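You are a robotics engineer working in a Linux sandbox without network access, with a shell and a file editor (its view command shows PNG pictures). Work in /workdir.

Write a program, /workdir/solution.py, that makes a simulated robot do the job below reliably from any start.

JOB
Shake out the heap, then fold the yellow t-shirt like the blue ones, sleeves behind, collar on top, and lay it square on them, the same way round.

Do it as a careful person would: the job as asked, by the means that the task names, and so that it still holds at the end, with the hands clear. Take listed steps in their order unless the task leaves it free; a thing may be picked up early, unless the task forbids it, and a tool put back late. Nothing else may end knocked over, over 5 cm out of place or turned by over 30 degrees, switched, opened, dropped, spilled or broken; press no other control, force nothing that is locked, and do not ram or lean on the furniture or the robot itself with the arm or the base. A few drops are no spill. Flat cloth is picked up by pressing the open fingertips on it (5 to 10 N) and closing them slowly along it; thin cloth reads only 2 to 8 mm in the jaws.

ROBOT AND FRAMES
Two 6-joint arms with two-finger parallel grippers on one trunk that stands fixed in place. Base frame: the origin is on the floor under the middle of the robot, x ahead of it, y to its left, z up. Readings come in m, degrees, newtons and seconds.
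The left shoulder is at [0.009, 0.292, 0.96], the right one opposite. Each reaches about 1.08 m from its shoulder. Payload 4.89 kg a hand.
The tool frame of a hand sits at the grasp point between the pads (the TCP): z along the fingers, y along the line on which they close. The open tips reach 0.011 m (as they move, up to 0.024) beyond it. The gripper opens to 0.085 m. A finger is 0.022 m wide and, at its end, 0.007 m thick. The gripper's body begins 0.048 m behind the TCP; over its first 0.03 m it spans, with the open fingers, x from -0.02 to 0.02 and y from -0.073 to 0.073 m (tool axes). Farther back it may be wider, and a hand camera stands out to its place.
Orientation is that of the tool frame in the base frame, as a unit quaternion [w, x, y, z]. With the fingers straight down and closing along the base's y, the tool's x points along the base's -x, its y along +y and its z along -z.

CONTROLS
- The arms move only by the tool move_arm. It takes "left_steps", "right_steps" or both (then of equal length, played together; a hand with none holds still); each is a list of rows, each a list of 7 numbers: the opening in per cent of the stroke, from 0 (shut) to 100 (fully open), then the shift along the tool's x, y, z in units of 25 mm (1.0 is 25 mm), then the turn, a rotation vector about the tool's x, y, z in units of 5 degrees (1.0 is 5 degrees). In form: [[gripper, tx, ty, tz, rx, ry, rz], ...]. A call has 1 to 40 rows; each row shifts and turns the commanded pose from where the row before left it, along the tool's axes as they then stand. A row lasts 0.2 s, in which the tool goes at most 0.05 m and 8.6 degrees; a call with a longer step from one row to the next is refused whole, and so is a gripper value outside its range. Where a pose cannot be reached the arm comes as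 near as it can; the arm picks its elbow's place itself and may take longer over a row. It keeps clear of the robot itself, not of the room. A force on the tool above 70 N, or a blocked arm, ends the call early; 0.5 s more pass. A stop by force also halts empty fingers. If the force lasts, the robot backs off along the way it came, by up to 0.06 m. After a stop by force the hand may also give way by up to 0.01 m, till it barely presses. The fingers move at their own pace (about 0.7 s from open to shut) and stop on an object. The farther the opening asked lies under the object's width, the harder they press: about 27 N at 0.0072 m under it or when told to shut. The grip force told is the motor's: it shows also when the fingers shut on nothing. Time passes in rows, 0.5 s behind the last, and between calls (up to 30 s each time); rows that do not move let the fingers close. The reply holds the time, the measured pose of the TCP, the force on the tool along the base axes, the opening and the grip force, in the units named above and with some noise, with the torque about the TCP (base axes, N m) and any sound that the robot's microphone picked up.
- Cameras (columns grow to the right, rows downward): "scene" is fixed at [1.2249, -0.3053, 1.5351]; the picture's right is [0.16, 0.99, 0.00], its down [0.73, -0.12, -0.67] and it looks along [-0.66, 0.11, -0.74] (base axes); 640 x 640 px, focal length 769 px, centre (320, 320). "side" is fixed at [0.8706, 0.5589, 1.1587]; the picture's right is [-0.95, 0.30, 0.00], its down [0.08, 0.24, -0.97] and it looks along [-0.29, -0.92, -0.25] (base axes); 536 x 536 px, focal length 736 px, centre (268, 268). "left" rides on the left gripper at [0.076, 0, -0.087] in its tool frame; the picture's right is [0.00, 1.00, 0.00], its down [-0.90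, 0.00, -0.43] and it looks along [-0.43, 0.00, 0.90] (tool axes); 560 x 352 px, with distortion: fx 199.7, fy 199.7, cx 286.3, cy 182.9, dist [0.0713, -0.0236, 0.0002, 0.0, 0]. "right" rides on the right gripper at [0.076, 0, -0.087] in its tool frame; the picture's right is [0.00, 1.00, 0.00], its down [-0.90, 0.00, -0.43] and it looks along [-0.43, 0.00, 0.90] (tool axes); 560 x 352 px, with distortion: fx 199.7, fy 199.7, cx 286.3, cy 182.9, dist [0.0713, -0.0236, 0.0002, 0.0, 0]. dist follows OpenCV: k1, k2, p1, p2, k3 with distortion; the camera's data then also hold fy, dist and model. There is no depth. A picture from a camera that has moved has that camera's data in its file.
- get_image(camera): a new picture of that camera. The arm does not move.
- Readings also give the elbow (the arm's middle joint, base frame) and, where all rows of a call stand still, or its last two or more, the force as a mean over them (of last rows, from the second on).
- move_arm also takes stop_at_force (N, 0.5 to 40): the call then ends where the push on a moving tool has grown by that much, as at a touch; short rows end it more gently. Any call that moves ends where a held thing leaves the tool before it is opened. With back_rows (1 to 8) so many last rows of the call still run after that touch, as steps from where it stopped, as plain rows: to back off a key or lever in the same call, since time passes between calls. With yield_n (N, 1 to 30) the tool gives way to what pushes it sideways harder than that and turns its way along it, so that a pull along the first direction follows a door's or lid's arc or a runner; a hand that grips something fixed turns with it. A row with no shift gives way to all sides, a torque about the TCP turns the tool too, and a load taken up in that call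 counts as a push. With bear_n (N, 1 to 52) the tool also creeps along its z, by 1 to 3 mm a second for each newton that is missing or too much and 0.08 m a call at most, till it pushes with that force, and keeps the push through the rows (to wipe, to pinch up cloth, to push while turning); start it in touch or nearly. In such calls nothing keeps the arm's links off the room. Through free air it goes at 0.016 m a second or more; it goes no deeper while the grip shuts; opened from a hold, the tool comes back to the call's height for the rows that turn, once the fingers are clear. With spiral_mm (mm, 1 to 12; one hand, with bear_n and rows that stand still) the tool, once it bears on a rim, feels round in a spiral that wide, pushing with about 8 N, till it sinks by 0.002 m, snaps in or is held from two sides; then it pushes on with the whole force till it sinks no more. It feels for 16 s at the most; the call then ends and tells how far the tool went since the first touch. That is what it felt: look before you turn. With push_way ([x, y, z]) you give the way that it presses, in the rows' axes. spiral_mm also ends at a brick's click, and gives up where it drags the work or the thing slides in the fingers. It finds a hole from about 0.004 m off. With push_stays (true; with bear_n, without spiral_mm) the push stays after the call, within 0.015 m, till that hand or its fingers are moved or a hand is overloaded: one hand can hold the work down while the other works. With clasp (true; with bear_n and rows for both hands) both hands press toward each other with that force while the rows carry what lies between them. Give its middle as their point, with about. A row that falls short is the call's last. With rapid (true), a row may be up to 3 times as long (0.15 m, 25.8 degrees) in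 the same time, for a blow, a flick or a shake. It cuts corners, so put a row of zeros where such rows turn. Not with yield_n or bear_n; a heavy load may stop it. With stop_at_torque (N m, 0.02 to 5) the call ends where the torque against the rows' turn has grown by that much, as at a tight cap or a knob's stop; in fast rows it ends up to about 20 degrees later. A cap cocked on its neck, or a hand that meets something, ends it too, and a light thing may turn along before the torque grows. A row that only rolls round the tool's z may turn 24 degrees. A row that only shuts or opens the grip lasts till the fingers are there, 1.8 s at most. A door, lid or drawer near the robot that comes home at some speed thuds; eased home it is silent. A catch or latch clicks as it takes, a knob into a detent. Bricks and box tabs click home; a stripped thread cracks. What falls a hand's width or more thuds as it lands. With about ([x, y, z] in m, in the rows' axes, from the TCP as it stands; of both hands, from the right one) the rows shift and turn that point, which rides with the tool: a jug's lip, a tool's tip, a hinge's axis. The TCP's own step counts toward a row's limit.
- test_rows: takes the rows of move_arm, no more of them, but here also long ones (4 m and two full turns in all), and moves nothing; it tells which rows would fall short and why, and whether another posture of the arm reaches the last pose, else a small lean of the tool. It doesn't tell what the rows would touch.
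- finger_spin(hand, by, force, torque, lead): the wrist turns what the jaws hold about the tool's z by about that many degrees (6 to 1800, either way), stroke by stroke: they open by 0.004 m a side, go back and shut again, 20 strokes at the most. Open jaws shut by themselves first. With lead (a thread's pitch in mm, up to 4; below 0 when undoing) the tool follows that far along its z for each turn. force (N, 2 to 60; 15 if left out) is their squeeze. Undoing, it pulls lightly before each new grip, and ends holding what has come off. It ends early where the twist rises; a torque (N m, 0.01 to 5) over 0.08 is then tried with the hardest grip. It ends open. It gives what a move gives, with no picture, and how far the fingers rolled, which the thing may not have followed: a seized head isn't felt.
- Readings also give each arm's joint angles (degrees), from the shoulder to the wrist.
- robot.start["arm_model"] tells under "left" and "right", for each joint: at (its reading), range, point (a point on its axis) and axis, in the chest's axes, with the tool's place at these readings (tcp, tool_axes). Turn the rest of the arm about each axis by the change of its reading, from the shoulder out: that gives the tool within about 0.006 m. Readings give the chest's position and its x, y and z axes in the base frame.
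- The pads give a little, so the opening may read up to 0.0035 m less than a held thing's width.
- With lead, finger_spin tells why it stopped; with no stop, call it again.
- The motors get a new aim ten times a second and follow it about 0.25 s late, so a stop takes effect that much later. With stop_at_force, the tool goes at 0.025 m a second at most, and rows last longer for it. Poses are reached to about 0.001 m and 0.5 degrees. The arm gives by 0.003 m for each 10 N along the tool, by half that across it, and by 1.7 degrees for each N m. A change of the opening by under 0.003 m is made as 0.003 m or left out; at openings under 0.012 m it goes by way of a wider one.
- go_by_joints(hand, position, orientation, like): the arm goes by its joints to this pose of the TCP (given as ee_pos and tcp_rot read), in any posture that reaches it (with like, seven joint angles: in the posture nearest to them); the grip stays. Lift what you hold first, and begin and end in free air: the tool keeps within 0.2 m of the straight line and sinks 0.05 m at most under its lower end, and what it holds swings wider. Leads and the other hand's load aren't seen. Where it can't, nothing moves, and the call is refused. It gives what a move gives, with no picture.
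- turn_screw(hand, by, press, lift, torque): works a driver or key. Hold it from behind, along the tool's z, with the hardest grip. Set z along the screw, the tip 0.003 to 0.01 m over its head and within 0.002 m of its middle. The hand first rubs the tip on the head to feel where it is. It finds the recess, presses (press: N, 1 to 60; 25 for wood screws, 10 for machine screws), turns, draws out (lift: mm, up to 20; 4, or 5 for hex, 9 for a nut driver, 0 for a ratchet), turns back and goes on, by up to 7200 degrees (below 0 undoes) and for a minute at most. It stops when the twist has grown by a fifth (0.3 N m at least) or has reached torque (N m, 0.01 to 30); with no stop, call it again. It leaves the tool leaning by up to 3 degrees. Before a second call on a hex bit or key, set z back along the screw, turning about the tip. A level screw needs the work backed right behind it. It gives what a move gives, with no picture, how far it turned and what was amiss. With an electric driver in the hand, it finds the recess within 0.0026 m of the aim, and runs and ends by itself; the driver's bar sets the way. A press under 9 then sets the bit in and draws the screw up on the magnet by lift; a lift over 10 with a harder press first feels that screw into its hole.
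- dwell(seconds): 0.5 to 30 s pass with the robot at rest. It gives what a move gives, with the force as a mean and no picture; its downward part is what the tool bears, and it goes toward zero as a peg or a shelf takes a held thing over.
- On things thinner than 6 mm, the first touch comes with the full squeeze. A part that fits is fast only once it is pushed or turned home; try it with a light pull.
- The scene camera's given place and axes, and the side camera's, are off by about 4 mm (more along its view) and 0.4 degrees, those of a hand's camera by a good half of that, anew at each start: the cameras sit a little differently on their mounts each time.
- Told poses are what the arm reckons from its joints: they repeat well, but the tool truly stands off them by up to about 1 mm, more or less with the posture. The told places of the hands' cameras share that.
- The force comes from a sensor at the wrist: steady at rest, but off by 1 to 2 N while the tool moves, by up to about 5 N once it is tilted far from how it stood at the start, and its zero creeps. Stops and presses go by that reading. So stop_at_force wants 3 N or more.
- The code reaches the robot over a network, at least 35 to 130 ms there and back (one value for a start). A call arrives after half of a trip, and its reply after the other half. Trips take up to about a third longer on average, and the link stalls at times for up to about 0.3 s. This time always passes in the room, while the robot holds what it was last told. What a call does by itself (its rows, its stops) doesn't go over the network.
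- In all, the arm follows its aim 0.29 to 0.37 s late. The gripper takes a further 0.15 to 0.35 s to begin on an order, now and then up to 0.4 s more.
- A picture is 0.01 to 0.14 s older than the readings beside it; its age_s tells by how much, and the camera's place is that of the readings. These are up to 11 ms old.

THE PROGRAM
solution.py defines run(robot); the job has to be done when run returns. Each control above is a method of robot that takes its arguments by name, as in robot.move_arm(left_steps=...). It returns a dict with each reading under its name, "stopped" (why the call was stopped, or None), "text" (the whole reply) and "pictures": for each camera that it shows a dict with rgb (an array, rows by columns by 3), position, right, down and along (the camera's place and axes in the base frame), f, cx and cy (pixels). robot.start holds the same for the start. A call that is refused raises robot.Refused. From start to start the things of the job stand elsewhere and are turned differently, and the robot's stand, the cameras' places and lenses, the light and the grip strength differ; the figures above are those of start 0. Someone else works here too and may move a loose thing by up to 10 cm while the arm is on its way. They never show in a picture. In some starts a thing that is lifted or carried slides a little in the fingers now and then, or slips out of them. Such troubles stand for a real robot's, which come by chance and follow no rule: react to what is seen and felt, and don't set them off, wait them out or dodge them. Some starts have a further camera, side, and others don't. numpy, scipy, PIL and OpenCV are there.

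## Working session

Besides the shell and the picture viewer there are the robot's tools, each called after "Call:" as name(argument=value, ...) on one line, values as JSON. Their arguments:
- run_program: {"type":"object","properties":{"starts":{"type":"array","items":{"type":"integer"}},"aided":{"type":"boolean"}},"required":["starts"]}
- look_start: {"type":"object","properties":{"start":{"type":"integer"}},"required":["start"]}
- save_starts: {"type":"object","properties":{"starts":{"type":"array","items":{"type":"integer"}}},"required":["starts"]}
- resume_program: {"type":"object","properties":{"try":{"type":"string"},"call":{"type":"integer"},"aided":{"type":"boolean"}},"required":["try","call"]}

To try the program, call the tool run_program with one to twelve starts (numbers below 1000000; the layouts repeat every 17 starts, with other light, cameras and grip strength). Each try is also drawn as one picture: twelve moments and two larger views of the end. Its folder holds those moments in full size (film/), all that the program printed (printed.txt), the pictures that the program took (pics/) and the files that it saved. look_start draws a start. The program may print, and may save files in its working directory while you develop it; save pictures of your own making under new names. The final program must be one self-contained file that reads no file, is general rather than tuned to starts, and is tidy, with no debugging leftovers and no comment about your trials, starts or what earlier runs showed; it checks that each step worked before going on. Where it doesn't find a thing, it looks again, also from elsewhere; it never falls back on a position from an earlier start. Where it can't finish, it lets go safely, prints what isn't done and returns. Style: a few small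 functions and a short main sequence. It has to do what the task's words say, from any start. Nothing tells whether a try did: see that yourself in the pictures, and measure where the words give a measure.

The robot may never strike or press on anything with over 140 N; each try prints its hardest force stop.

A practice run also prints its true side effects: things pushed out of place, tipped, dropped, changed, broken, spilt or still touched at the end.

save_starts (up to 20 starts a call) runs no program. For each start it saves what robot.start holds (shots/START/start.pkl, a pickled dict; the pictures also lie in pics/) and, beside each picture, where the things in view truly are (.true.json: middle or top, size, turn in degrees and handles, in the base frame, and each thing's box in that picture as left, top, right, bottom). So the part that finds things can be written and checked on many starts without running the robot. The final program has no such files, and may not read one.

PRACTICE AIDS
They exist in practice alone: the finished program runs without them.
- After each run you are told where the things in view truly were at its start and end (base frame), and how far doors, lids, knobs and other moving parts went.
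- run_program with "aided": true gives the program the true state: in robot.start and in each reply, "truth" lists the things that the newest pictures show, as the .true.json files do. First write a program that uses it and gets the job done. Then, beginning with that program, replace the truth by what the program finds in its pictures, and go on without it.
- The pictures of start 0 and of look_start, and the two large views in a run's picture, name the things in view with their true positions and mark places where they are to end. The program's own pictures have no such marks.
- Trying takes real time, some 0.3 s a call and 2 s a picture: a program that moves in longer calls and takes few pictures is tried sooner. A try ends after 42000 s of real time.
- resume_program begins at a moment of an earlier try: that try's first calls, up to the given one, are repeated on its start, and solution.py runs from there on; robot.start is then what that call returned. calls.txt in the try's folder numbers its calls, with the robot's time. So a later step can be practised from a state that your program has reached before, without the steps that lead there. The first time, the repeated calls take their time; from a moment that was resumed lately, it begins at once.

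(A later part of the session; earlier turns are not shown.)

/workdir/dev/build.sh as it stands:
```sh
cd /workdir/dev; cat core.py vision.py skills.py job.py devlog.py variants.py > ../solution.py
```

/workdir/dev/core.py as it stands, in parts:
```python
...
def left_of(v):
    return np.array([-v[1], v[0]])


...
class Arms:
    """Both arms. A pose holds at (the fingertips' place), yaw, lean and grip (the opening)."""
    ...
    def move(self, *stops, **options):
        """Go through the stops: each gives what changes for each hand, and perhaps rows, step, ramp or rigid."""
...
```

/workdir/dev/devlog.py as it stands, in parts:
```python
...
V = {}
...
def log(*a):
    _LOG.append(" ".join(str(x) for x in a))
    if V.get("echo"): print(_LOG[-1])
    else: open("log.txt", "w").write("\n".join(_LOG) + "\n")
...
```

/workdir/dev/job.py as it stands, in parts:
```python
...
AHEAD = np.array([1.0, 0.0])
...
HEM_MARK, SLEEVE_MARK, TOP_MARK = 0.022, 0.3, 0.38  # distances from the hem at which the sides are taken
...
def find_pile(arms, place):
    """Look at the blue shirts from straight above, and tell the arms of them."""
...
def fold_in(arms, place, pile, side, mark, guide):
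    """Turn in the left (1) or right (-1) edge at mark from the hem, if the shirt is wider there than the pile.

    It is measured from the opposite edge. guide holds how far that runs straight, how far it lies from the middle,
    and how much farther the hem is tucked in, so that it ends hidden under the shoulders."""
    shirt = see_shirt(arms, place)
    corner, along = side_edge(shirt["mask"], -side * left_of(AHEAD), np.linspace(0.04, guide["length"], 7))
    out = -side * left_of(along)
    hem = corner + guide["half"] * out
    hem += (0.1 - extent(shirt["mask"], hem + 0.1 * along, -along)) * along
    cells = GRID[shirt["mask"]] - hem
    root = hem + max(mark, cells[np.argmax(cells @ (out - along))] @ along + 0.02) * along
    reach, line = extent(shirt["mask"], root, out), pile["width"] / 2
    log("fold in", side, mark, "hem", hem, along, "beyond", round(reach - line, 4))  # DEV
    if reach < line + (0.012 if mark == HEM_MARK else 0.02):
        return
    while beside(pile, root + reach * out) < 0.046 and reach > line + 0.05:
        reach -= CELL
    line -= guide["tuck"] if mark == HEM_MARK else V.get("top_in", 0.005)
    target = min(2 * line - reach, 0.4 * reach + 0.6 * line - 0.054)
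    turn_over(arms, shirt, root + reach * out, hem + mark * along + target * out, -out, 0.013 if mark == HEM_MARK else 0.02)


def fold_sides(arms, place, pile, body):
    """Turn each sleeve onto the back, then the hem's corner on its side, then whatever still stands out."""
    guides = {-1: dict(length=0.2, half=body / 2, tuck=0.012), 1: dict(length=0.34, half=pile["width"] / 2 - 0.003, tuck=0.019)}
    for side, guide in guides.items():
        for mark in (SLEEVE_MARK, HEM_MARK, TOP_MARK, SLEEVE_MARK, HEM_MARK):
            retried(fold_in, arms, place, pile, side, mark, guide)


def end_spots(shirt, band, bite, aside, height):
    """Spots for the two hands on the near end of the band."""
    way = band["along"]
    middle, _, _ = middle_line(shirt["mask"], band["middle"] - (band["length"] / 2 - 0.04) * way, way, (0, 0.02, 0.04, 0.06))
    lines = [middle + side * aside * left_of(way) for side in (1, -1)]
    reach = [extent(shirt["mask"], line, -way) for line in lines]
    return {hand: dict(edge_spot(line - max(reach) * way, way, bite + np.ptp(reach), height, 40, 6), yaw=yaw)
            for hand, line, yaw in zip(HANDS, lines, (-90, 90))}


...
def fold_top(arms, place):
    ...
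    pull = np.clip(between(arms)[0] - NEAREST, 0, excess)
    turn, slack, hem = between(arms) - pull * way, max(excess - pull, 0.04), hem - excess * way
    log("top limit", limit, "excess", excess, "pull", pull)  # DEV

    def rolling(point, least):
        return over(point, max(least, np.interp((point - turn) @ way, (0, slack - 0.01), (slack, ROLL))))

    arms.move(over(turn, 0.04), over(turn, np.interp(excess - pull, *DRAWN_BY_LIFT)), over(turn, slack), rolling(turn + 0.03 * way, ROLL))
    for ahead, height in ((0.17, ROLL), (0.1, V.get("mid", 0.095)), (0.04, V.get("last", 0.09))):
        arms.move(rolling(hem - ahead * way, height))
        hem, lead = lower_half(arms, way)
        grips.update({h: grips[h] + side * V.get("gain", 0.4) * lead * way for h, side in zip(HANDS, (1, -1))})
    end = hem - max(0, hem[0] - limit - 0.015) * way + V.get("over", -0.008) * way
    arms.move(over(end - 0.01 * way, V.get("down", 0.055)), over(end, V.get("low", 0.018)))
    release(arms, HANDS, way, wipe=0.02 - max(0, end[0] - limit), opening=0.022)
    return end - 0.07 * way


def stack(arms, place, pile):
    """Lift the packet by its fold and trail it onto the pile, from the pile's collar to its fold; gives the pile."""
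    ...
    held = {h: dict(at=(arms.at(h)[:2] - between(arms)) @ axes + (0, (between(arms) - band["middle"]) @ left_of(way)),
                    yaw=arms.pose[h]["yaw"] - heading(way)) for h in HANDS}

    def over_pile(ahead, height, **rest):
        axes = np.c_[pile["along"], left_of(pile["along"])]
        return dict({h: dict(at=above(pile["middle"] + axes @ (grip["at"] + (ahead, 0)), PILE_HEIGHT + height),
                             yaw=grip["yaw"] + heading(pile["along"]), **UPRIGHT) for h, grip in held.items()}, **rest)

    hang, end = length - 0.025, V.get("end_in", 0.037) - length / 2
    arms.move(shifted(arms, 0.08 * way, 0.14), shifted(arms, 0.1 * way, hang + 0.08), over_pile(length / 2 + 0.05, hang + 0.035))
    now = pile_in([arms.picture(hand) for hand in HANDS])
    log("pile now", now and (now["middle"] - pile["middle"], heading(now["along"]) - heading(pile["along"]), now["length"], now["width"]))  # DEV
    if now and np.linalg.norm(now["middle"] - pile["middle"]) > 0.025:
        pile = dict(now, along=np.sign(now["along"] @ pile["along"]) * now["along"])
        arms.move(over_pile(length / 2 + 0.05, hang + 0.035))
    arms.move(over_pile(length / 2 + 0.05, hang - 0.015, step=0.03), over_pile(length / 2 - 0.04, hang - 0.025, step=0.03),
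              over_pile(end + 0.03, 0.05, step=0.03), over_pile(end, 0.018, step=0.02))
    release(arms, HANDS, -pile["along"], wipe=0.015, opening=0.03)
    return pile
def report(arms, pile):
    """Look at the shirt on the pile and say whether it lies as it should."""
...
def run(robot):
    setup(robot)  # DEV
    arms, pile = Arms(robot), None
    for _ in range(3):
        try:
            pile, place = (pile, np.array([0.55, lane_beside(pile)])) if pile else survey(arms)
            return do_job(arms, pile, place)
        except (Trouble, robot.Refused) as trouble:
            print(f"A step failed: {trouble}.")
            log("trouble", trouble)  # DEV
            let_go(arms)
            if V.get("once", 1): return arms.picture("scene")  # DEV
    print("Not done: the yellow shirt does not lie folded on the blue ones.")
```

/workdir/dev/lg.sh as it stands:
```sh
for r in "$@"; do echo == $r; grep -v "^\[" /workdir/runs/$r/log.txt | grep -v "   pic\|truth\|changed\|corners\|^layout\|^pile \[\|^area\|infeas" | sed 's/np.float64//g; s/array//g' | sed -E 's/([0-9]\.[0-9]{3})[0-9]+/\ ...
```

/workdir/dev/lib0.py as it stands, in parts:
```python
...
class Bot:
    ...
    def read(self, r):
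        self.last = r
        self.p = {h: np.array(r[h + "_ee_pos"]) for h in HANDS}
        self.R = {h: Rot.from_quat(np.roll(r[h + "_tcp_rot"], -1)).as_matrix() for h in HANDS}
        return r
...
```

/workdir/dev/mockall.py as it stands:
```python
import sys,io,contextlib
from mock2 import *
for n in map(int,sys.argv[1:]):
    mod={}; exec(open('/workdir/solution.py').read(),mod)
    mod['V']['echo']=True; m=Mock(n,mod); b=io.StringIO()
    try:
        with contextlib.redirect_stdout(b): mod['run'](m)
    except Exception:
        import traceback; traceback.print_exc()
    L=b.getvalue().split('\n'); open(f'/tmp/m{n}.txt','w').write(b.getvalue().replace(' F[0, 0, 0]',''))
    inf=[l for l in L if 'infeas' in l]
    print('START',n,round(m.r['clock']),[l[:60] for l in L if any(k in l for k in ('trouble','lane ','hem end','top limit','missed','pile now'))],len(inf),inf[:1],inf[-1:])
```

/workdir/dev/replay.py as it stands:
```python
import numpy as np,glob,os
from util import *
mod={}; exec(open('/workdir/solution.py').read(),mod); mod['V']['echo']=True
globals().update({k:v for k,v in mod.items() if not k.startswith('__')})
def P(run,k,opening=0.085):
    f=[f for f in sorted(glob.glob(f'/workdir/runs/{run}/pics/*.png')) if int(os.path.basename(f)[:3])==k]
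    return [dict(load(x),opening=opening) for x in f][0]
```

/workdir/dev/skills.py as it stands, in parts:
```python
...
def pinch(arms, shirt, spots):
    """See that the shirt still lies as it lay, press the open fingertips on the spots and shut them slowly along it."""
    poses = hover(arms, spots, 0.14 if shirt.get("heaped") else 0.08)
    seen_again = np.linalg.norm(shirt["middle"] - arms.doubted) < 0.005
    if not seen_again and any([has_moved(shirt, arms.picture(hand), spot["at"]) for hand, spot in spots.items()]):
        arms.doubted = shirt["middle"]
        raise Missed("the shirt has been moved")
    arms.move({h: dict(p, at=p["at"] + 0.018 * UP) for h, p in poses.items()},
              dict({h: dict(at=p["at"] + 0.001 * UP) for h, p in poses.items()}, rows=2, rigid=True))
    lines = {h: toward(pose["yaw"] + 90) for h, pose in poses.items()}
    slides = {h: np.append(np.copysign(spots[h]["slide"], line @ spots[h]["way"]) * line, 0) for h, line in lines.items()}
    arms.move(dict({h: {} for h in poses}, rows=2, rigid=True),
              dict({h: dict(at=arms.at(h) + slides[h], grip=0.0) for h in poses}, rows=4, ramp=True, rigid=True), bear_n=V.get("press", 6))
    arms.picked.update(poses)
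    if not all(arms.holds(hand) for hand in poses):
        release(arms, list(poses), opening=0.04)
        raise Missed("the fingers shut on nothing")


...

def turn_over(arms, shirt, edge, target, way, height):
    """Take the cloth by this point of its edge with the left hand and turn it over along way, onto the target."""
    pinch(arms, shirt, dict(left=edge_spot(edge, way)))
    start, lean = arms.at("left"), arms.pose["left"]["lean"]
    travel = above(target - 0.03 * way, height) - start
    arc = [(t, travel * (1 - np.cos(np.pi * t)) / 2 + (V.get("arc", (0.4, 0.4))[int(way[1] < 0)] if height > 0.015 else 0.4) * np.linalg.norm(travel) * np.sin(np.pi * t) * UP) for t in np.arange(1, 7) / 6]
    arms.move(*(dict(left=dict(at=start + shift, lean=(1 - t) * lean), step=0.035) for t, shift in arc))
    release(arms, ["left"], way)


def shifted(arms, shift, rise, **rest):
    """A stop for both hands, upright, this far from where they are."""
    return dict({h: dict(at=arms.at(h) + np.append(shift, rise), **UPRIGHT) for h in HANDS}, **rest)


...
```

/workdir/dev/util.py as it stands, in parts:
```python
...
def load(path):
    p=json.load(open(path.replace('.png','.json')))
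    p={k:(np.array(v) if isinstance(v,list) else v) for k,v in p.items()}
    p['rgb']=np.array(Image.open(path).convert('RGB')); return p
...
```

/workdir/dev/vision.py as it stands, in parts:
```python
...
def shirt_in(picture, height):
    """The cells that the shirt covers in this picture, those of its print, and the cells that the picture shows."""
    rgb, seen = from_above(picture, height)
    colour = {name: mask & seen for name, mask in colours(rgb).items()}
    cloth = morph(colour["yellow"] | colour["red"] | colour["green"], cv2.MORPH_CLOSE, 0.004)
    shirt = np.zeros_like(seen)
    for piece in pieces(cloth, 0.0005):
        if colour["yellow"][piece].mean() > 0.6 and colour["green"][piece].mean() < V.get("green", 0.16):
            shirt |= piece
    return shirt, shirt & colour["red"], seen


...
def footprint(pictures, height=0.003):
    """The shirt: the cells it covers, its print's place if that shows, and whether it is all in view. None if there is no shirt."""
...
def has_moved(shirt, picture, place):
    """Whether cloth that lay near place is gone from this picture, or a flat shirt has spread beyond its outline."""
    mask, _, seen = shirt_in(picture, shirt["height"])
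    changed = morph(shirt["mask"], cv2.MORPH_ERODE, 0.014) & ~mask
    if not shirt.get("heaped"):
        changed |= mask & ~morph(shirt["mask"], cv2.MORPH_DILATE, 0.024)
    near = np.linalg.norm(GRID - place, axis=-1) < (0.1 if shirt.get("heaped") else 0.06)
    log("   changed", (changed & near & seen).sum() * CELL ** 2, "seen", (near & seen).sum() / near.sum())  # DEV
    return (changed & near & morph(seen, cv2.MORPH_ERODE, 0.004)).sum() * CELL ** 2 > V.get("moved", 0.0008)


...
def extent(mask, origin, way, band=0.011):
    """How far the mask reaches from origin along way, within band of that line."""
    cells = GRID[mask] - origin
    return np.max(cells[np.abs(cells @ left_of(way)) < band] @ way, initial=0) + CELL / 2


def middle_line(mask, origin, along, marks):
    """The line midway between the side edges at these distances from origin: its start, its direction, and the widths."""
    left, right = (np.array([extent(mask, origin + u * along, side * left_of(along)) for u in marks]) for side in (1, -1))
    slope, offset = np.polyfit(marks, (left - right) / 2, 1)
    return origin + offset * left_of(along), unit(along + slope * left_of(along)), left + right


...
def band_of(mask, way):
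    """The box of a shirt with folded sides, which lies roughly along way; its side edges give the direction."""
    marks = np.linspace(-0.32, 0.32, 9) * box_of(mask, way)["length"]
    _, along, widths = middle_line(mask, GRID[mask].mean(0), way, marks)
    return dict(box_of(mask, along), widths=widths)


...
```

```bash
cd /workdir/dev; for f in core vision skills job; do cp $f.py old_${f}8.py; done; tail -42 ../runs/022_start84727/calls.txt | cut -c1-160; cat mock2.py | head -80
```

```text
87 148.8 s move_arm
88 152.0 s move_arm
89 153.1 s move_arm
90 155.8 s move_arm
91 155.9 s get_image
92 161.2 s move_arm
93 161.2 s get_image
94 161.4 s get_image
95 163.1 s move_arm
96 165.1 s move_arm
97 168.0 s move_arm
98 170.6 s move_arm
99 171.5 s move_arm
100 171.6 s get_image
101 171.8 s get_image
102 173.6 s move_arm
103 173.7 s get_image
104 173.8 s get_image
105 175.3 s move_arm
106 175.4 s get_image
107 175.6 s get_image
108 177.2 s move_arm
109 179.4 s move_arm
110 184.2 s move_arm
111 184.3 s get_image
112 188.0 s move_arm
113 188.0 s get_image
114 193.1 s move_arm
115 193.2 s get_image
116 193.4 s get_image
117 195.1 s move_arm
118 197.0 s move_arm
119 199.4 s move_arm
120 202.4 s move_arm
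121 202.5 s get_image
122 202.6 s get_image
123 206.2 s move_arm
124 208.3 s move_arm
125 210.5 s move_arm
126 215.5 s move_arm
127 215.8 s get_image
128 216.0 s get_image
"""offline dry run with flat decals for the cloth"""
import pickle, json, sys, time, numpy as np, cv2
from scipy.spatial.transform import Rotation as Rot
class Refused(Exception): pass
HALF=np.array([(0,.16),(.25,.16),(.25,.2),(.32,.205),(.38,.15),(.43,.06),(.415,0)])
FLAT=np.vstack([HALF,HALF[-2::-1]*[1,-1]])
FLOP=np.array([(0,.16),(.22,.16),(.24,.22),(.29,.22),(.29,-.22),(.24,-.22),(.22,-.16),(0,-.16)])
class Mock:
    Refused=Refused
    def __init__(s,n,mod):
        s.start=pickle.load(open(f'/workdir/shots/{n}/start.pkl','rb')); s.mod=mod
        seen={}
        for c in ['scene','left','right','side']:
            for th in json.load(open(f'/workdir/shots/{n}/pics/000_{c}.true.json'))['things']: seen[(th['name'],tuple(th['centre']))]=th
        s.th=list(seen.values()); s.r=dict(s.start); s.r['pictures']={}
        y=s.th[0]; c=np.array(y['centre'][:2]); oc=np.array(y['own_corners'])[:,:2]
        d=(oc[2]-oc[3])/np.linalg.norm(oc[2]-oc[3]); n_=np.array([-d[1],d[0]]); A=oc[2]+.025*d; B=oc[3]-.025*d
        s.poly=np.array([A,A-.06*d+.06*n_,A-.1*d+.09*n_,B+.1*d+.09*n_,B+.06*d+.06*n_,B,B+.06*d-.06*n_,B+.1*d-.09*n_,A-.1*d-.09*n_,A-.06*d-.06*n_]); s.releases=0
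        s.pile=[t for t in s.th if 'blue' in t['name']][0]; s.collar=None
    def move_arm(s,left_steps=None,right_steps=None,rapid=False,**kw):
        r=dict(s.r); r['stopped']=None; rel=False
        for h,rows in (('left',left_steps),('right',right_steps)):
            if not rows: continue
            assert len(rows)<=40
            p=np.array(r[h+'_ee_pos']); R=Rot.from_quat(np.roll(r[h+'_tcp_rot'],-1)).as_matrix()
            taut='stop_at_force' in kw and np.linalg.norm(np.array(s.r['left_ee_pos'])-s.r['right_ee_pos'])>0.36
            if taut: rows=rows[:1]; r['stopped']='force'
            r[h+'_ft_force']=[0,(-3 if h=='left' else 3)*int(taut),0]
            for i,row in enumerate(rows):
                k=3 if rapid else 1
                assert np.linalg.norm(row[1:4])<=2*k and np.linalg.norm(row[4:])*5<=8.6*k and 0<=row[0]<=100,row
                p=p+R@np.array(row[1:4])*0.025; R=R@Rot.from_rotvec(np.array(row[4:])*5,degrees=True).as_matrix()
            if r[h+'_width']<0.005 and rows[-1][0]>10: rel=True
            r[h+'_width']=max(0.004,rows[-1][0]*0.00085)
            r[h+'_ee_pos']=p.tolist(); r[h+'_tcp_rot']=np.roll(Rot.from_matrix(R).as_quat(),1).tolist(); n=len(rows)
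        if kw.get('bear_n')==4: s.poly=s.poly+(np.array(r['left_ee_pos'])-s.r['left_ee_pos'])[:2]
        if rel: s.released((np.array(s.r['left_ee_pos'])+s.r['right_ee_pos'])[:2]/2)
        if s.releases==6 and r['left_width']<0.005 and r['left_ee_pos'][2]>0.94 and not rel: s.poly[:,0]=np.minimum(s.poly[:,0],r['left_ee_pos'][0]+0.21)
        r['clock']+=0.2*n+0.6; s.r=r; return r
    def released(s,m):
        s.releases+=1
        if s.releases==1: s.poly=FLOP*[-1,1]+m+[0.25,0]
        if s.releases==2: s.origin=m+[0.026,0]; s.poly=FLAT*[-1,1]+s.origin
        if s.releases in (3,4,5,6):
            k=-1 if s.releases<5 else 1; v=(s.poly[:,1]-s.origin[1])*k; s.poly[:,1]=s.origin[1]+k*np.minimum(v,np.where((s.poly[:,0]>s.origin[0]-0.1)&(s.releases%2==1),0.15,0.09))
        if s.releases==7:
            x=s.poly[:,0].max() if s.mod['V'].get('way')!='A' else s.poly[:,0].max()-0.21
            s.poly=np.array([(x,.09),(x-.22,.09),(x-.22,-.09),(x,-.09)])+[0,s.origin[1]]; s.z=0.75
        if s.releases==8:
            a=np.radians(s.pile['yaw']+90); M=np.array([[np.cos(a),np.sin(a)],[-np.sin(a),np.cos(a)]])
            s.poly=np.array([(-.03,.09),(.19,.09),(.19,-.09),(-.03,-.09)])@M+m; s.z=0.797
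    def get_image(s,camera):
        if camera not in('left','right'): return dict(s.r,pictures={camera:s.start['pictures'][camera]})
        p=np.array(s.r[camera+'_ee_pos']); R=Rot.from_quat(np.roll(s.r[camera+'_tcp_rot'],-1)).as_matrix()
        pic=dict(s.start['pictures'][camera],position=p+R@[.076,0,-.087],right=R@[0,1,0],down=R@[-.9023,0,-.4311],along=R@[-.4311,0,.9023])
        im=np.full((352,560,3),(130,150,155),np.uint8)
        from util import project
        def draw(poly,z,col):
            pts=np.vstack([np.linspace(a,b,20) for a,b in zip(poly,np.roll(poly,-1,0))])
            u,v=project(pic,np.c_[pts,np.full(len(pts),z)])
            ok=u>-9e3
            if ok.sum()>2: cv2.fillPoly(im,[np.rint(np.c_[u,v][ok]*16).astype(np.int32)],col,cv2.LINE_AA,4)
        a=np.radians(s.pile['yaw']+90); M=np.array([[np.cos(a),np.sin(a)],[-np.sin(a),np.cos(a)]])
        draw(np.array([(-.112,-.088),(.10,-.088),(.10,.088),(-.112,.088)])@M+s.pile['centre'][:2],.782,(60,125,185))
        draw(np.array([(.05,-.04),(.06,-.04),(.06,.04),(.05,.04)])@M+s.pile['centre'][:2],.782,(40,95,150))
        if not (s.releases==7 and s.r['left_width']<0.005): draw(s.poly,getattr(s,'z',.742),(220,170,50))
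        if s.releases>=7 and s.r['left_width']>0.005: draw(s.poly.mean(0)+np.array([(0,0),(.03,0),(.03,.03),(0,.03)]),s.z,(230,70,50))
        pic['rgb']=im
        return dict(pictures={camera:pic})
if __name__=='__main__':
    for n in sys.argv[1:]:
        mod={}; exec(open('/workdir/solution.py').read(),mod)
        if 'V' in mod: mod['V']['echo']=True
        t=time.time(); m=Mock(int(n),mod); print('START',n); mod['run'](m); print('END clock',round(m.r['clock']),'cpu',round(time.time()-t,1))
```

```bash
cd /workdir/dev; cat > /tmp/t10.py <<'E'
import sys; sys.path.insert(0,'/workdir/dev')
from replay import *
import json,re
for d in sorted(glob.glob('/workdir/runs/022_start*')+glob.glob('/workdir/runs/020_start*')):
    run=os.path.basename(d); T=open(d+'/log.txt').read()
    fs=sorted(glob.glob(d+'/pics/*.png'))
    Q=[(int(os.path.basename(f)[:3]),os.path.basename(f)[4:-4],json.load(open(f[:-3]+'json'))['position'][2]) for f in fs]
    high=[p[0] for p in Q if p[1]=='left' and p[2]>1.25 and p[0]>0]
    nb=T.count('\nband')
    k=high[-nb]
    s=footprint([P(run,k)])['mask']; band=band_of(s,AHEAD); way=band['along']
    middle,_,w=middle_line(s,band['middle']-(band['length']/2-0.04)*way,way,(0,0.02,0.04,0.06))
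    e=[[round(extent(s,middle+sd*a*left_of(way),-way,0.004),3) for a in (0.05,0.06,0.07,0.08)] for sd in (1,-1)]
    print(run,nb,np.round(w,3),e)
E
python /tmp/t10.py | sed 's/np.float64//g; s/[()]//g'
```

```text
020_start193505 1 [0.167 0.17  0.173 0.174] [[0.032, 0.03, 0.026, 0.023], [0.046, 0.048, 0.042, 0.031]]
020_start211445 1 [0.172 0.174 0.174 0.176] [[0.046, 0.041, 0.033, 0.027], [0.05, 0.048, 0.038, 0.03]]
020_start427708 1 [0.168 0.17  0.172 0.172] [[0.04, 0.034, 0.031, 0.027], [0.04, 0.046, 0.048, 0.037]]
020_start484162 1 [0.162 0.164 0.166 0.166] [[0.044, 0.036, 0.03, 0.026], [0.044, 0.046, 0.038, 0.001]]
020_start509969 1 [0.167 0.171 0.173 0.172] [[0.045, 0.036, 0.029, 0.025], [0.046, 0.048, 0.041, 0.032]]
020_start530630 1 [0.174 0.178 0.182 0.182] [[0.037, 0.043, 0.047, 0.039], [0.04, 0.034, 0.03, 0.028]]
020_start545259 1 [0.166 0.168 0.168 0.168] [[0.046, 0.044, 0.036, 0.032], [0.046, 0.038, 0.033, 0.029]]
020_start621952 1 [0.172 0.174 0.174 0.174] [[0.046, 0.04, 0.034, 0.03], [0.047, 0.047, 0.037, 0.033]]
020_start707178 1 [0.165 0.169 0.169 0.17 ] [[0.044, 0.038, 0.031, 0.023], [0.048, 0.048, 0.038, 0.011]]
020_start707386 1 [0.184 0.186 0.187 0.187] [[0.039, 0.035, 0.03, 0.027], [0.039, 0.044, 0.047, 0.04]]
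020_start763907 1 [0.168 0.168 0.17  0.17 ] [[0.034, 0.033, 0.029, 0.025], [0.037, 0.041, 0.045, 0.042]]
020_start873167 1 [0.186 0.186 0.186 0.184] [[0.04, 0.033, 0.027, 0.023], [0.045, 0.047, 0.044, 0.038]]
022_start338891 2 [0.142 0.144 0.145 0.146] [[0.022, 0.026, 0.017, 0.001], [0.04, 0.034, 0.001, 0.001]]
022_start362429 1 [0.158 0.164 0.166 0.166] [[0.046, 0.046, 0.037, 0.001], [0.047, 0.041, 0.033, 0.015]]
022_start476423 1 [0.164 0.164 0.164 0.164] [[0.044, 0.036, 0.028, 0.023], [0.047, 0.049, 0.043, 0.024]]
022_start510114 3 [0.154 0.16  0.162 0.162] [[0.044, 0.048, 0.042, 0.001], [0.046, 0.038, 0.03, 0.001]]
022_start594288 1 [0.169 0.169 0.167 0.166] [[0.044, 0.044, 0.038, 0.027], [0.048, 0.042, 0.035, 0.031]]
022_start609289 1 [0.165 0.168 0.17  0.17 ] [[0.043, 0.036, 0.032, 0.025], [0.041, 0.046, 0.046, 0.034]]
022_start625036 1 [0.168 0.172 0.171 0.172] [[0.04, 0.033, 0.029, 0.025], [0.042, 0.046, 0.045, 0.035]]
022_start669719 1 [0.159 0.163 0.165 0.166] [[0.046, 0.046, 0.041, 0.021], [0.046, 0.037, 0.031, 0.02]]
022_start787467 1 [0.154 0.158 0.162 0.163] [[0.035, 0.03, 0.028, 0.018], [0.041, 0.045, 0.037, 0.001]]
022_start802782 1 [0.164 0.166 0.168 0.167] [[0.036, 0.033, 0.029, 0.024], [0.038, 0.043, 0.045, 0.039]]
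022_start84727 1 [0.17  0.17  0.17  0.168] [[0.046, 0.037, 0.031, 0.027], [0.048, 0.047, 0.041, 0.031]]
022_start890038 1 [0.156 0.159 0.162 0.164] [[0.046, 0.039, 0.034, 0.001], [0.04, 0.044, 0.039, 0.001]]
```

```bash
cd /workdir/dev; python - <<'E'
import re
def sub(f,a,b):
    s=open(f).read(); assert s.count(a)==1,(f,a,s.count(a)); open(f,'w').write(s.replace(a,b))
sub('vision.py','V.get("green", 0.16)','0.16')
sub('vision.py','V.get("moved", 0.0008)','0.0008')
sub('skills.py','V.get("press", 6)','6')
sub('skills.py','''def turn_over(arms, shirt, edge, target, way, height):
    """Take the cloth by this point of its edge with the left hand and turn it over along way, onto the target."""
''','''def turn_over(arms, shirt, edge, target, way, height, arch):
    """Take the cloth by this point of its edge with the left hand and turn it over along way, in an arch, onto the target."""
''')
sub('skills.py','(V.get("arc", (0.4, 0.4))[int(way[1] < 0)] if height > 0.015 else 0.4) * np.linalg.norm','arch * np.linalg.norm')
sub('job.py','V.get("top_in", 0.005)','0.005')
sub('job.py','''    turn_over(arms, shirt, root + reach * out, hem + mark * along + target * out, -out, 0.013 if mark == HEM_MARK else 0.02)
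''','''    height, arch = (0.013, 0.4) if mark == HEM_MARK else (0.02, 0.58)
    turn_over(arms, shirt, root + reach * out, hem + mark * along + target * out, -out, height, arch)
''')
sub('job.py','half=pile["width"] / 2 - 0.003, tuck=0.019','half=pile["width"] / 2 + 0.001, tuck=0.023')
sub('job.py','''    middle, _, _ = middle_line(shirt["mask"], band["middle"] - (band["length"] / 2 - 0.04) * way, way, (0, 0.02, 0.04, 0.06))
''','''    middle, _, widths = middle_line(shirt["mask"], band["middle"] - (band["length"] / 2 - 0.04) * way, way, (0, 0.02, 0.04, 0.06))
    aside = np.clip(widths.min() / 2 - 0.016, 0.058, aside)
''')
sub('job.py','V.get("mid", 0.095)','0.095'); sub('job.py','V.get("last", 0.09)','0.09'); sub('job.py','V.get("gain", 0.4)','0.4')
sub('job.py','end = hem - max(0, hem[0] - limit - 0.015) * way + V.get("over", -0.008) * way','end = hem - (0.008 + max(0, hem[0] - limit - 0.015)) * way')
sub('job.py','V.get("down", 0.055)','0.055'); sub('job.py','V.get("low", 0.018)','0.018'); sub('job.py','V.get("end_in", 0.037)','0.037')
sub('job.py','''    arms.move(shifted(arms, 0.08 * way, 0.14), shifted(arms, 0.1 * way, hang + 0.08), over_pile(length / 2 + 0.05, hang + 0.035))
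''','''    lift = V.get("lift", (0.08, 0, 0.1, 0))  # DEV
    arms.move(shifted(arms, lift[0] * way - lift[1] * left_of(way), 0.14, step=V.get("step", 0.046)), shifted(arms, lift[2] * way - lift[3] * left_of(way), hang + 0.08, step=V.get("step", 0.046)), over_pile(length / 2 + 0.05, hang + 0.035, step=V.get("step", 0.046)))
''')
sub('job.py','''    arms, pile = Arms(robot), None
''','''    arms, pile = Arms(robot), None
    if "stack" in V: return report(arms, stack(arms, np.array(V["stack"][0]), find_pile(arms, np.array(V["stack"][1]))))  # DEV
''')
E
cat > variants.py <<'E'
VARIANTS={}
RESUME={184.3:dict(stack=((0.48,0.56),(0.554,0.261)), lift=(0.04,0.015,0.05,0.05))}
E
grep -n "V\.\(get\|pop\)" *.py | grep -v "^old\|devlog\|mock" | cut -c1-120; bash build.sh; cp variants.py /tmp/v.py; python mockall.py 16 3 | tail
```

```text
job.py:109:    if V.pop("drop", 0): arms.move(dict(right=dict(grip=0.03), rows=3)); arms.move(dict(right=dict(grip=0.0),
job.py:226:    if V.pop("again", 0): raise Trouble("test restart")  # DEV
job.py:275:    lift = V.get("lift", (0.08, 0, 0.1, 0))  # DEV
job.py:276:    arms.move(shifted(arms, lift[0] * way - lift[1] * left_of(way), 0.14, step=V.get("step", 0.046)), shifted
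job.py:323:            if V.get("once", 1): return arms.picture("scene")  # DEV
START 16 178 ['hem end 0.7 0', 'top limit 0.5549999999999998 excess 0.26000005578994767 pull', 'pile now (array([-0.001, -0.   ]), np.float64(0.172149658203'] 14 ["   infeasible 0.0034 {'left': array([0.606, 0.707, 0.742]), 'right': array([0.607, 0.421, 0.745])}"] ["   infeasible 0.0003 {'left': array([0.703, 0.702, 0.748]), 'right': array([0.703, 0.419, 0.748])}"]
START 3 161 ['hem end 0.755 0', 'top limit 0.755 excess 0.035869719262131665 pull 0.035869719', 'pile now (array([-0.001, -0.   ]), np.float64(0.093412399291'] 0 [] []
```

Call:
resume_program(try="022_start84727", call=111, aided=true)

```text
start 84727: the program ran to its end; ended at 218 s after 19 calls; force stops 0; side effects: none; picture: runs/023_start84727/film.png
truly, at the start (base frame, m): small yellow t-shirt middle [0.824, 0.18, 0.772], its own corners (two of the hem, then the upper outer ends) [[0.748, 0.157, 0.741], [0.816, 0.182, 0.741], [0.894, 0.095, 0.741], [0.753, 0.242, 0.741]], the middle of its top edge [0.911, 0.176, 0.745], 21% lying open; folded blue t-shirt middle [0.56, 0.264, 0.771], turned -68.0 degrees; folded blue t-shirt middle [0.562, 0.257, 0.75], turned -71.0 degrees
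truly, at the end (base frame, m): small yellow t-shirt middle [0.553, 0.262, 0.795], its own corners (two of the hem, then the upper outer ends) [[0.62, 0.307, 0.802], [0.65, 0.259, 0.8], [0.595, 0.282, 0.796], [0.53, 0.305, 0.791]], the middle of its top edge [0.651, 0.29, 0.785], 27% lying open; folded blue t-shirt middle [0.56, 0.264, 0.771], turned -68.0 degrees; folded blue t-shirt middle [0.562, 0.257, 0.75], turned -71.0 degrees
off [-0.002 -0.011] size 0.219 0.203 fill 0.891
Done: the shirt lies folded on the pile, its edges within 2.2 cm and its size within 2.3 cm of the pile's.
```

```bash
cd /workdir/runs/023_start84727; ls film pics; grep "^\[" log.txt | cut -c1-200
```

```text
film:
00_0s.png
01_20s.png
02_35s.png
03_55s.png
04_75s.png
05_93s.png
06_105s.png
07_126s.png
08_149s.png
09_184s.png
10_205s.png
11_218s.png

pics:
137_right.json
137_right.png
139_right.json
139_right.png
141_left.json
141_left.png
144_left.json
144_left.png
145_right.json
145_right.png
151_left.json
151_left.png
152_right.json
152_right.png
158_right.json
158_right.png
159_scene.json
159_scene.png
[ 2527s  185.2]  1r l:[0.45, 0.8, 1.1] y0 l[0, 0] w85.1 F[0.1, -0.3, 0.5] r:[0.593, 0.23, 1.042] y-30 l[-3, 3] w85.1 F[0.8, 0.5, -0.2] 
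[ 2534s  189.2] 14r l:[0.515, 0.561, 1.073] y-0 l[-2, 0] w85.1 F[-0.4, 0.2, 0.2] r:[0.449, -0.35, 1.1] y0 l[0, 0] w85.1 F[0.2, 0.7, -0.2] 
[ 2547s  194.4] 20r l:[0.383, 0.624, 0.824] y-88 l[6, 0] w38.9 F[-0.2, 0.0, 0.5] r:[0.387, 0.495, 0.826] y112 l[0, 16] w38.0 F[1.6, 0.0, -0.5] 
[ 2570s  196.3]  4r l:[0.383, 0.622, 0.747] y-88 l[6, 0] w39.3 F[0.2, -0.4, 2.6] r:[0.387, 0.495, 0.748] y112 l[0, 16] w38.3 F[1.8, 0.7, 1.1] 
[ 2664s  198.9]  6r l:[0.401, 0.623, 0.748] y-88 l[6, 0] w7.3 F[-2.3, -0.3, 6.3] r:[0.403, 0.504, 0.749] y112 l[0, 16] w6.9 F[-0.8, -0.1, 7.5] 
[ 2739s  201.4]  8r l:[0.452, 0.572, 1.023] y-88 l[0, 0] w6.3 F[-0.1, -0.5, 0.0] r:[0.454, 0.454, 1.023] y112 l[12, 18] w6.3 F[1.8, 1.4, -1.7] 
[ 2822s  204.6]  8r l:[0.679, 0.381, 1.014] y-68 l[0, 0] w6.3 F[0.3, -0.7, -0.6] r:[0.722, 0.27, 1.013] y132 l[12, 18] w6.3 F[1.6, 1.3, -1.5] 
[ 2955s  208.3]  8r l:[0.562, 0.334, 0.912] y-68 l[0, 0] w6.3 F[0.0, -0.5, 0.0] r:[0.604, 0.223, 0.913] y132 l[-2, 4] w5.9 F[1.2, 0.4, 0.5] 
[ 3038s  210.4]  7r l:[0.462, 0.293, 0.797] y-68 l[0, 0] w6.3 F[0.8, 0.3, 1.3] r:[0.505, 0.182, 0.8] y132 l[-6, 0] w5.9 F[1.2, 0.4, 1.3] 
[ 3097s  212.6]  7r l:[0.434, 0.282, 0.857] y-68 l[0, 0] w30.4 F[0.1, -0.1, -0.8] r:[0.476, 0.17, 0.859] y132 l[-6, 0] w30.0 F[-1.0, 0.3, 0.2] 
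[ 3112s  217.6] 21r l:[0.451, 0.8, 1.101] y0 l[0, 0] w85.1 F[0.1, 0.3, -0.1] r:[0.586, 0.23, 1.043] y-30 l[-2, 3] w85.1 F[0.6, -0.1, -0.8] 
```

View /workdir/runs/023_start84727/film.png

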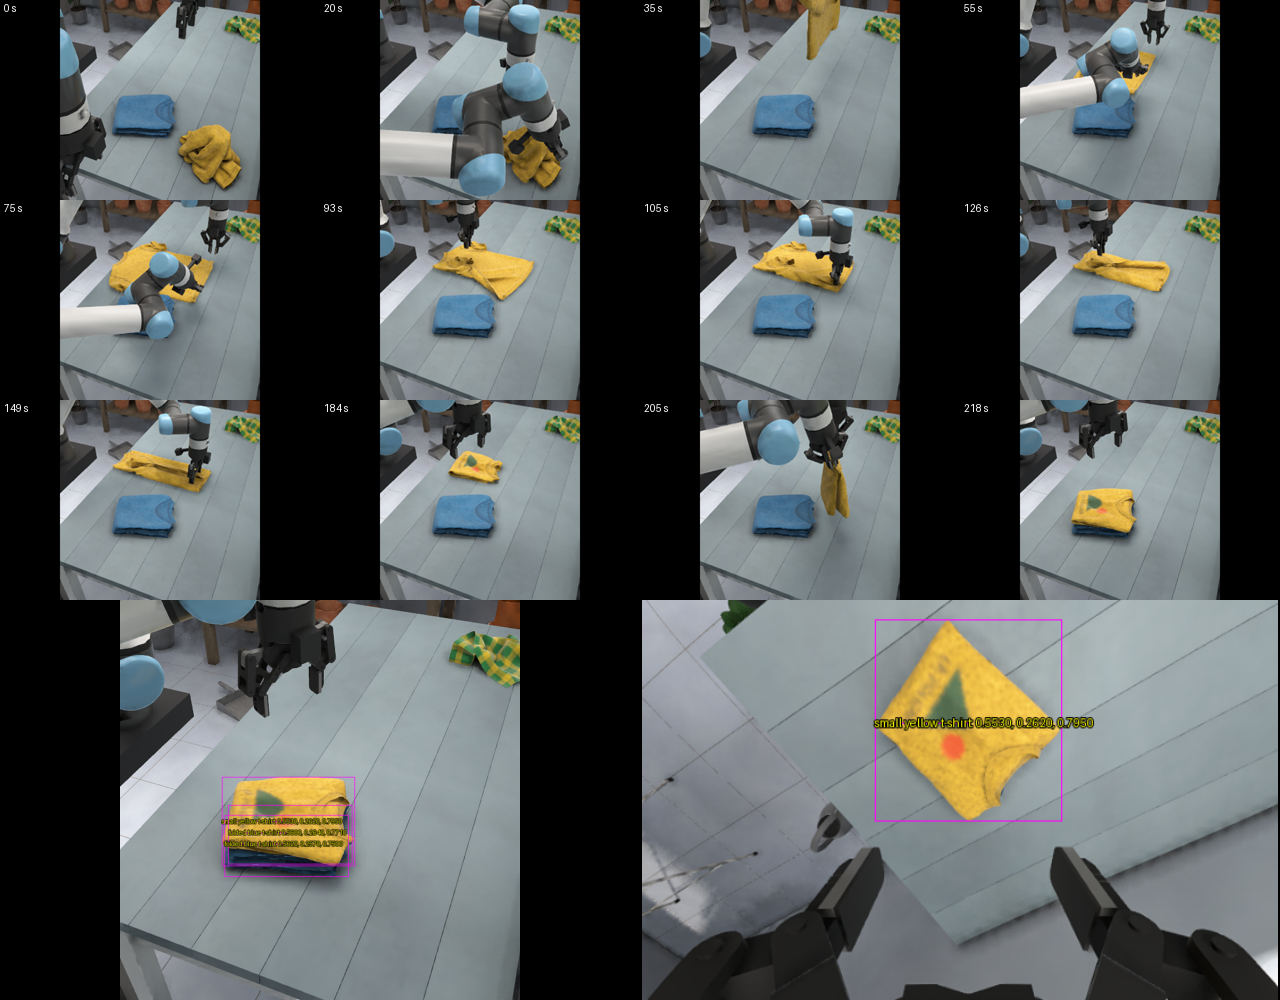

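```bash
cd /workdir/dev; cat > variants.py <<'E'
VARIANTS={}
RESUME={184.3:dict(stack=((0.48,0.56),(0.554,0.261)), lift=(0.1,0.0,0.14,0.04), step=0.024)}
E
bash build.sh; cd ../runs/023_start84727; python -c "
from PIL import Image
a=[Image.open(f).convert('RGB') for f in ('film/10_205s.png','pics/151_left.png','pics/152_right.png')]
print([i.size for i in a])
W=Image.new('RGB',(1200,704)); W.paste(a[0],(0,0)); W.paste(a[1],(640,0)); W.paste(a[2],(640,352)); W.save('/tmp/h.png')"
```

```text
[(640, 400), (560, 352), (560, 352)]
```

View /tmp/h.png

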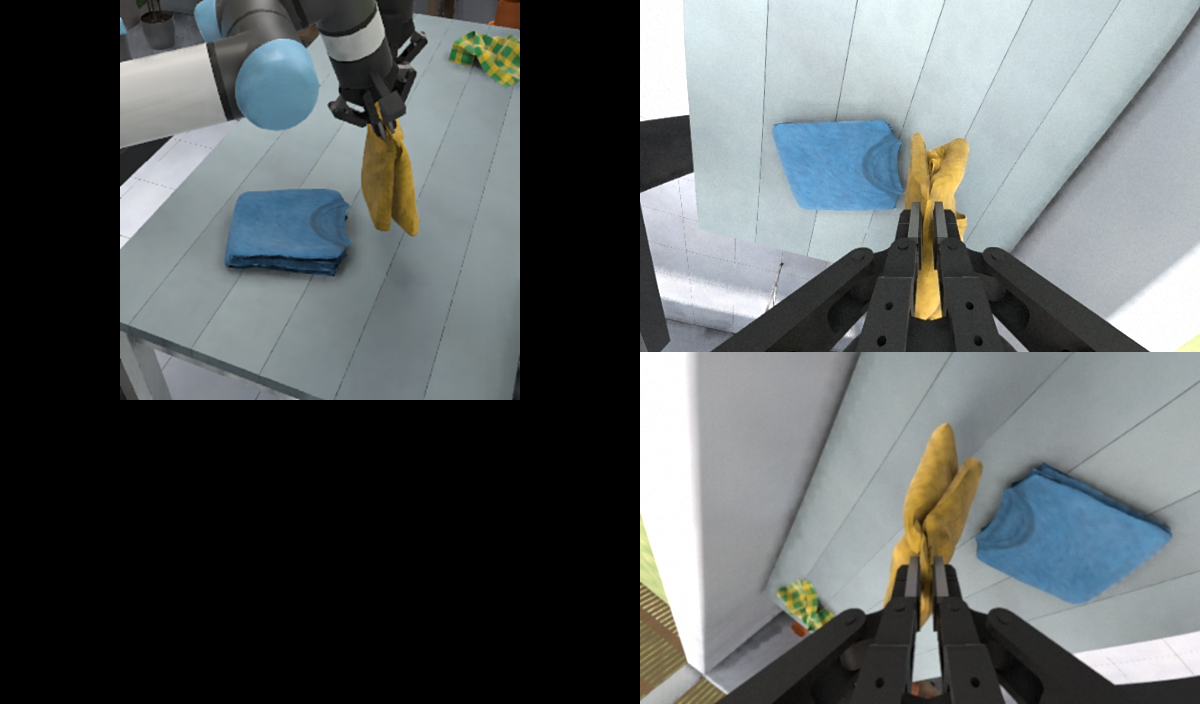

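Call:
resume_program(try="022_start84727", call=111, aided=true)

```text
start 84727: the program ran to its end; ended at 218 s after 20 calls; force stops 0; side effects: none; picture: runs/024_start84727/film.png
truly, at the start (base frame, m): small yellow t-shirt middle [0.824, 0.18, 0.772], its own corners (two of the hem, then the upper outer ends) [[0.748, 0.157, 0.741], [0.816, 0.182, 0.741], [0.894, 0.095, 0.741], [0.753, 0.242, 0.741]], the middle of its top edge [0.911, 0.176, 0.745], 21% lying open; folded blue t-shirt middle [0.56, 0.264, 0.771], turned -68.0 degrees; folded blue t-shirt middle [0.562, 0.257, 0.75], turned -71.0 degrees
truly, at the end (base frame, m): small yellow t-shirt middle [0.553, 0.264, 0.795], its own corners (two of the hem, then the upper outer ends) [[0.616, 0.308, 0.804], [0.661, 0.25, 0.793], [0.604, 0.291, 0.794], [0.521, 0.304, 0.791]], the middle of its top edge [0.65, 0.293, 0.783], 28% lying open; folded blue t-shirt middle [0.56, 0.264, 0.771], turned -68.0 degrees; folded blue t-shirt middle [0.562, 0.257, 0.75], turned -71.0 degrees
off [-0.001 -0.01 ] size 0.219 0.205 fill 0.89
Not done neatly: the shirt lies folded on the pile, its edges within 2.3 cm and its size within 2.5 cm of the pile's.
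```

```bash
cd /workdir/runs; for d in 022_* 020_*; do echo "$d L$(( ${d#*start} % 17 )) $(grep '^off' $d/printed.txt)"; done
```

```text
022_start338891 L13 off [0.003 0.004] size 0.226 0.176 fill 0.887
022_start362429 L6 off [ 0.001 -0.004] size 0.215 0.177 fill 0.943
022_start476423 L15 off [0.003 0.004] size 0.216 0.181 fill 0.935
022_start510114 L12 off [0.003 0.001] size 0.214 0.189 fill 0.894
022_start594288 L2 off [-0.002  0.   ] size 0.225 0.184 fill 0.928
022_start609289 L9 off [0.009 0.004] size 0.22 0.18 fill 0.922
022_start625036 L14 off [0.007 0.005] size 0.219 0.183 fill 0.942
022_start669719 L4 off [0.008 0.006] size 0.219 0.177 fill 0.934
022_start787467 L10 off [0.013 0.004] size 0.232 0.183 fill 0.893
022_start802782 L8 off [ 0.009 -0.004] size 0.227 0.187 fill 0.923
022_start84727 L16 off [-0.    -0.012] size 0.22 0.207 fill 0.89
022_start890038 L3 off [ 0.003 -0.005] size 0.215 0.168 fill 0.918
020_start193505 L11 off [0.012 0.001] size 0.223 0.187 fill 0.934
020_start211445 L16 off [ 0.003 -0.001] size 0.218 0.188 fill 0.948
020_start427708 L5 off [ 0.    -0.006] size 0.225 0.191 fill 0.965
020_start484162 L2 off [ 0.005 -0.002] size 0.22 0.195 fill 0.932
020_start509969 L3 off [-0.012  0.   ] size 0.232 0.192 fill 0.913
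020_start530630 L9 off [-0.004  0.005] size 0.229 0.21 fill 0.945
020_start545259 L1 off [0.004 0.005] size 0.218 0.183 fill 0.921
020_start621952 L7 off [-0.001  0.001] size 0.224 0.188 fill 0.939
020_start707178 L12 off [ 0.003 -0.009] size 0.22 0.196 fill 0.936
020_start707386 L16 off [-0.003 -0.004] size 0.233 0.214 fill 0.938
020_start763907 L12 off [ 0.01  -0.009] size 0.217 0.194 fill 0.943
020_start873167 L13 off [0.001 0.004] size 0.226 0.192 fill 0.906
```

```bash
cd /workdir/dev; python - <<'E'
def sub(f,a,b):
    s=open(f).read(); assert s.count(a)==1,(f,a,s.count(a)); open(f,'w').write(s.replace(a,b))
s=open('job.py').read().split('\n')
s=[l for l in s if 'V.get("lift"' not in l and '"stack" in V' not in l]
i=[k for k,l in enumerate(s) if 'lift[0]' in l][0]
s[i]='    arms.move(shifted(arms, 0.08 * way, 0.14), shifted(arms, 0.1 * way, hang + 0.08), over_pile(length / 2 + 0.05, hang + 0.035))'
open('job.py','w').write('\n'.join(s))
E
printf 'VARIANTS={}\nRESUME={}\n' > variants.py; bash build.sh; diff old_job8.py job.py; python mockall.py 0 12 | cut -c1-150
python - <<'E'
import random,os
random.seed(2025)
print([17*random.randrange(1000,58000)+L for L in (16,12,5,1,8,9,13,2,3,11,7,0)])
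E
```

```text
162c162
<     line -= guide["tuck"] if mark == HEM_MARK else V.get("top_in", 0.005)
---
>     line -= guide["tuck"] if mark == HEM_MARK else 0.005
164c164,165
<     turn_over(arms, shirt, root + reach * out, hem + mark * along + target * out, -out, 0.013 if mark == HEM_MARK else 0.02)
---
>     height, arch = (0.013, 0.4) if mark == HEM_MARK else (0.02, 0.58)
>     turn_over(arms, shirt, root + reach * out, hem + mark * along + target * out, -out, height, arch)
169c170
<     guides = {-1: dict(length=0.2, half=body / 2, tuck=0.012), 1: dict(length=0.34, half=pile["width"] / 2 - 0.003, tuck=0.019)}
---
>     guides = {-1: dict(length=0.2, half=body / 2, tuck=0.012), 1: dict(length=0.34, half=pile["width"] / 2 + 0.001, tuck=0.023)}
178c179,180
<     middle, _, _ = middle_line(shirt["mask"], band["middle"] - (band["length"] / 2 - 0.04) * way, way, (0, 0.02, 0.04, 0.06))
---
>     middle, _, widths = middle_line(shirt["mask"], band["middle"] - (band["length"] / 2 - 0.04) * way, way, (0, 0.02, 0.04, 0.06))
>     aside = np.clip(widths.min() / 2 - 0.016, 0.058, aside)
244c246
<     for ahead, height in ((0.17, ROLL), (0.1, V.get("mid", 0.095)), (0.04, V.get("last", 0.09))):
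---
>     for ahead, height in ((0.17, ROLL), (0.1, 0.095), (0.04, 0.09)):
247,249c249,251
<         grips.update({h: grips[h] + side * V.get("gain", 0.4) * lead * way for h, side in zip(HANDS, (1, -1))})
<     end = hem - max(0, hem[0] - limit - 0.015) * way + V.get("over", -0.008) * way
<     arms.move(over(end - 0.01 * way, V.get("down", 0.055)), over(end, V.get("low", 0.018)))
---
>         grips.update({h: grips[h] + side * 0.4 * lead * way for h, side in zip(HANDS, (1, -1))})
>     end = hem - (0.008 + max(0, hem[0] - limit - 0.015)) * way
>     arms.move(over(end - 0.01 * way, 0.055), over(end, 0.018))
272c274
<     hang, end = length - 0.025, V.get("end_in", 0.037) - length / 2
---
>     hang, end = length - 0.025, 0.037 - length / 2
START 0 162 ['hem end 0.755 0', 'top limit 0.765 excess 0.03000001525878903 pull 0.0300000152', 'pile now (array([-0.001,  0.   ]), np.float64(-0.1223
START 12 174 ['hem end 0.71 0', 'top limit 0.5749999999999998 excess 0.23800002193450942 pull', 'pile now (array([-0.001, -0.   ]), np.float64(-0.0030
[638400, 109135, 736547, 950097, 549108, 210061, 606692, 17495, 430613, 435517, 651719, 275468]
```

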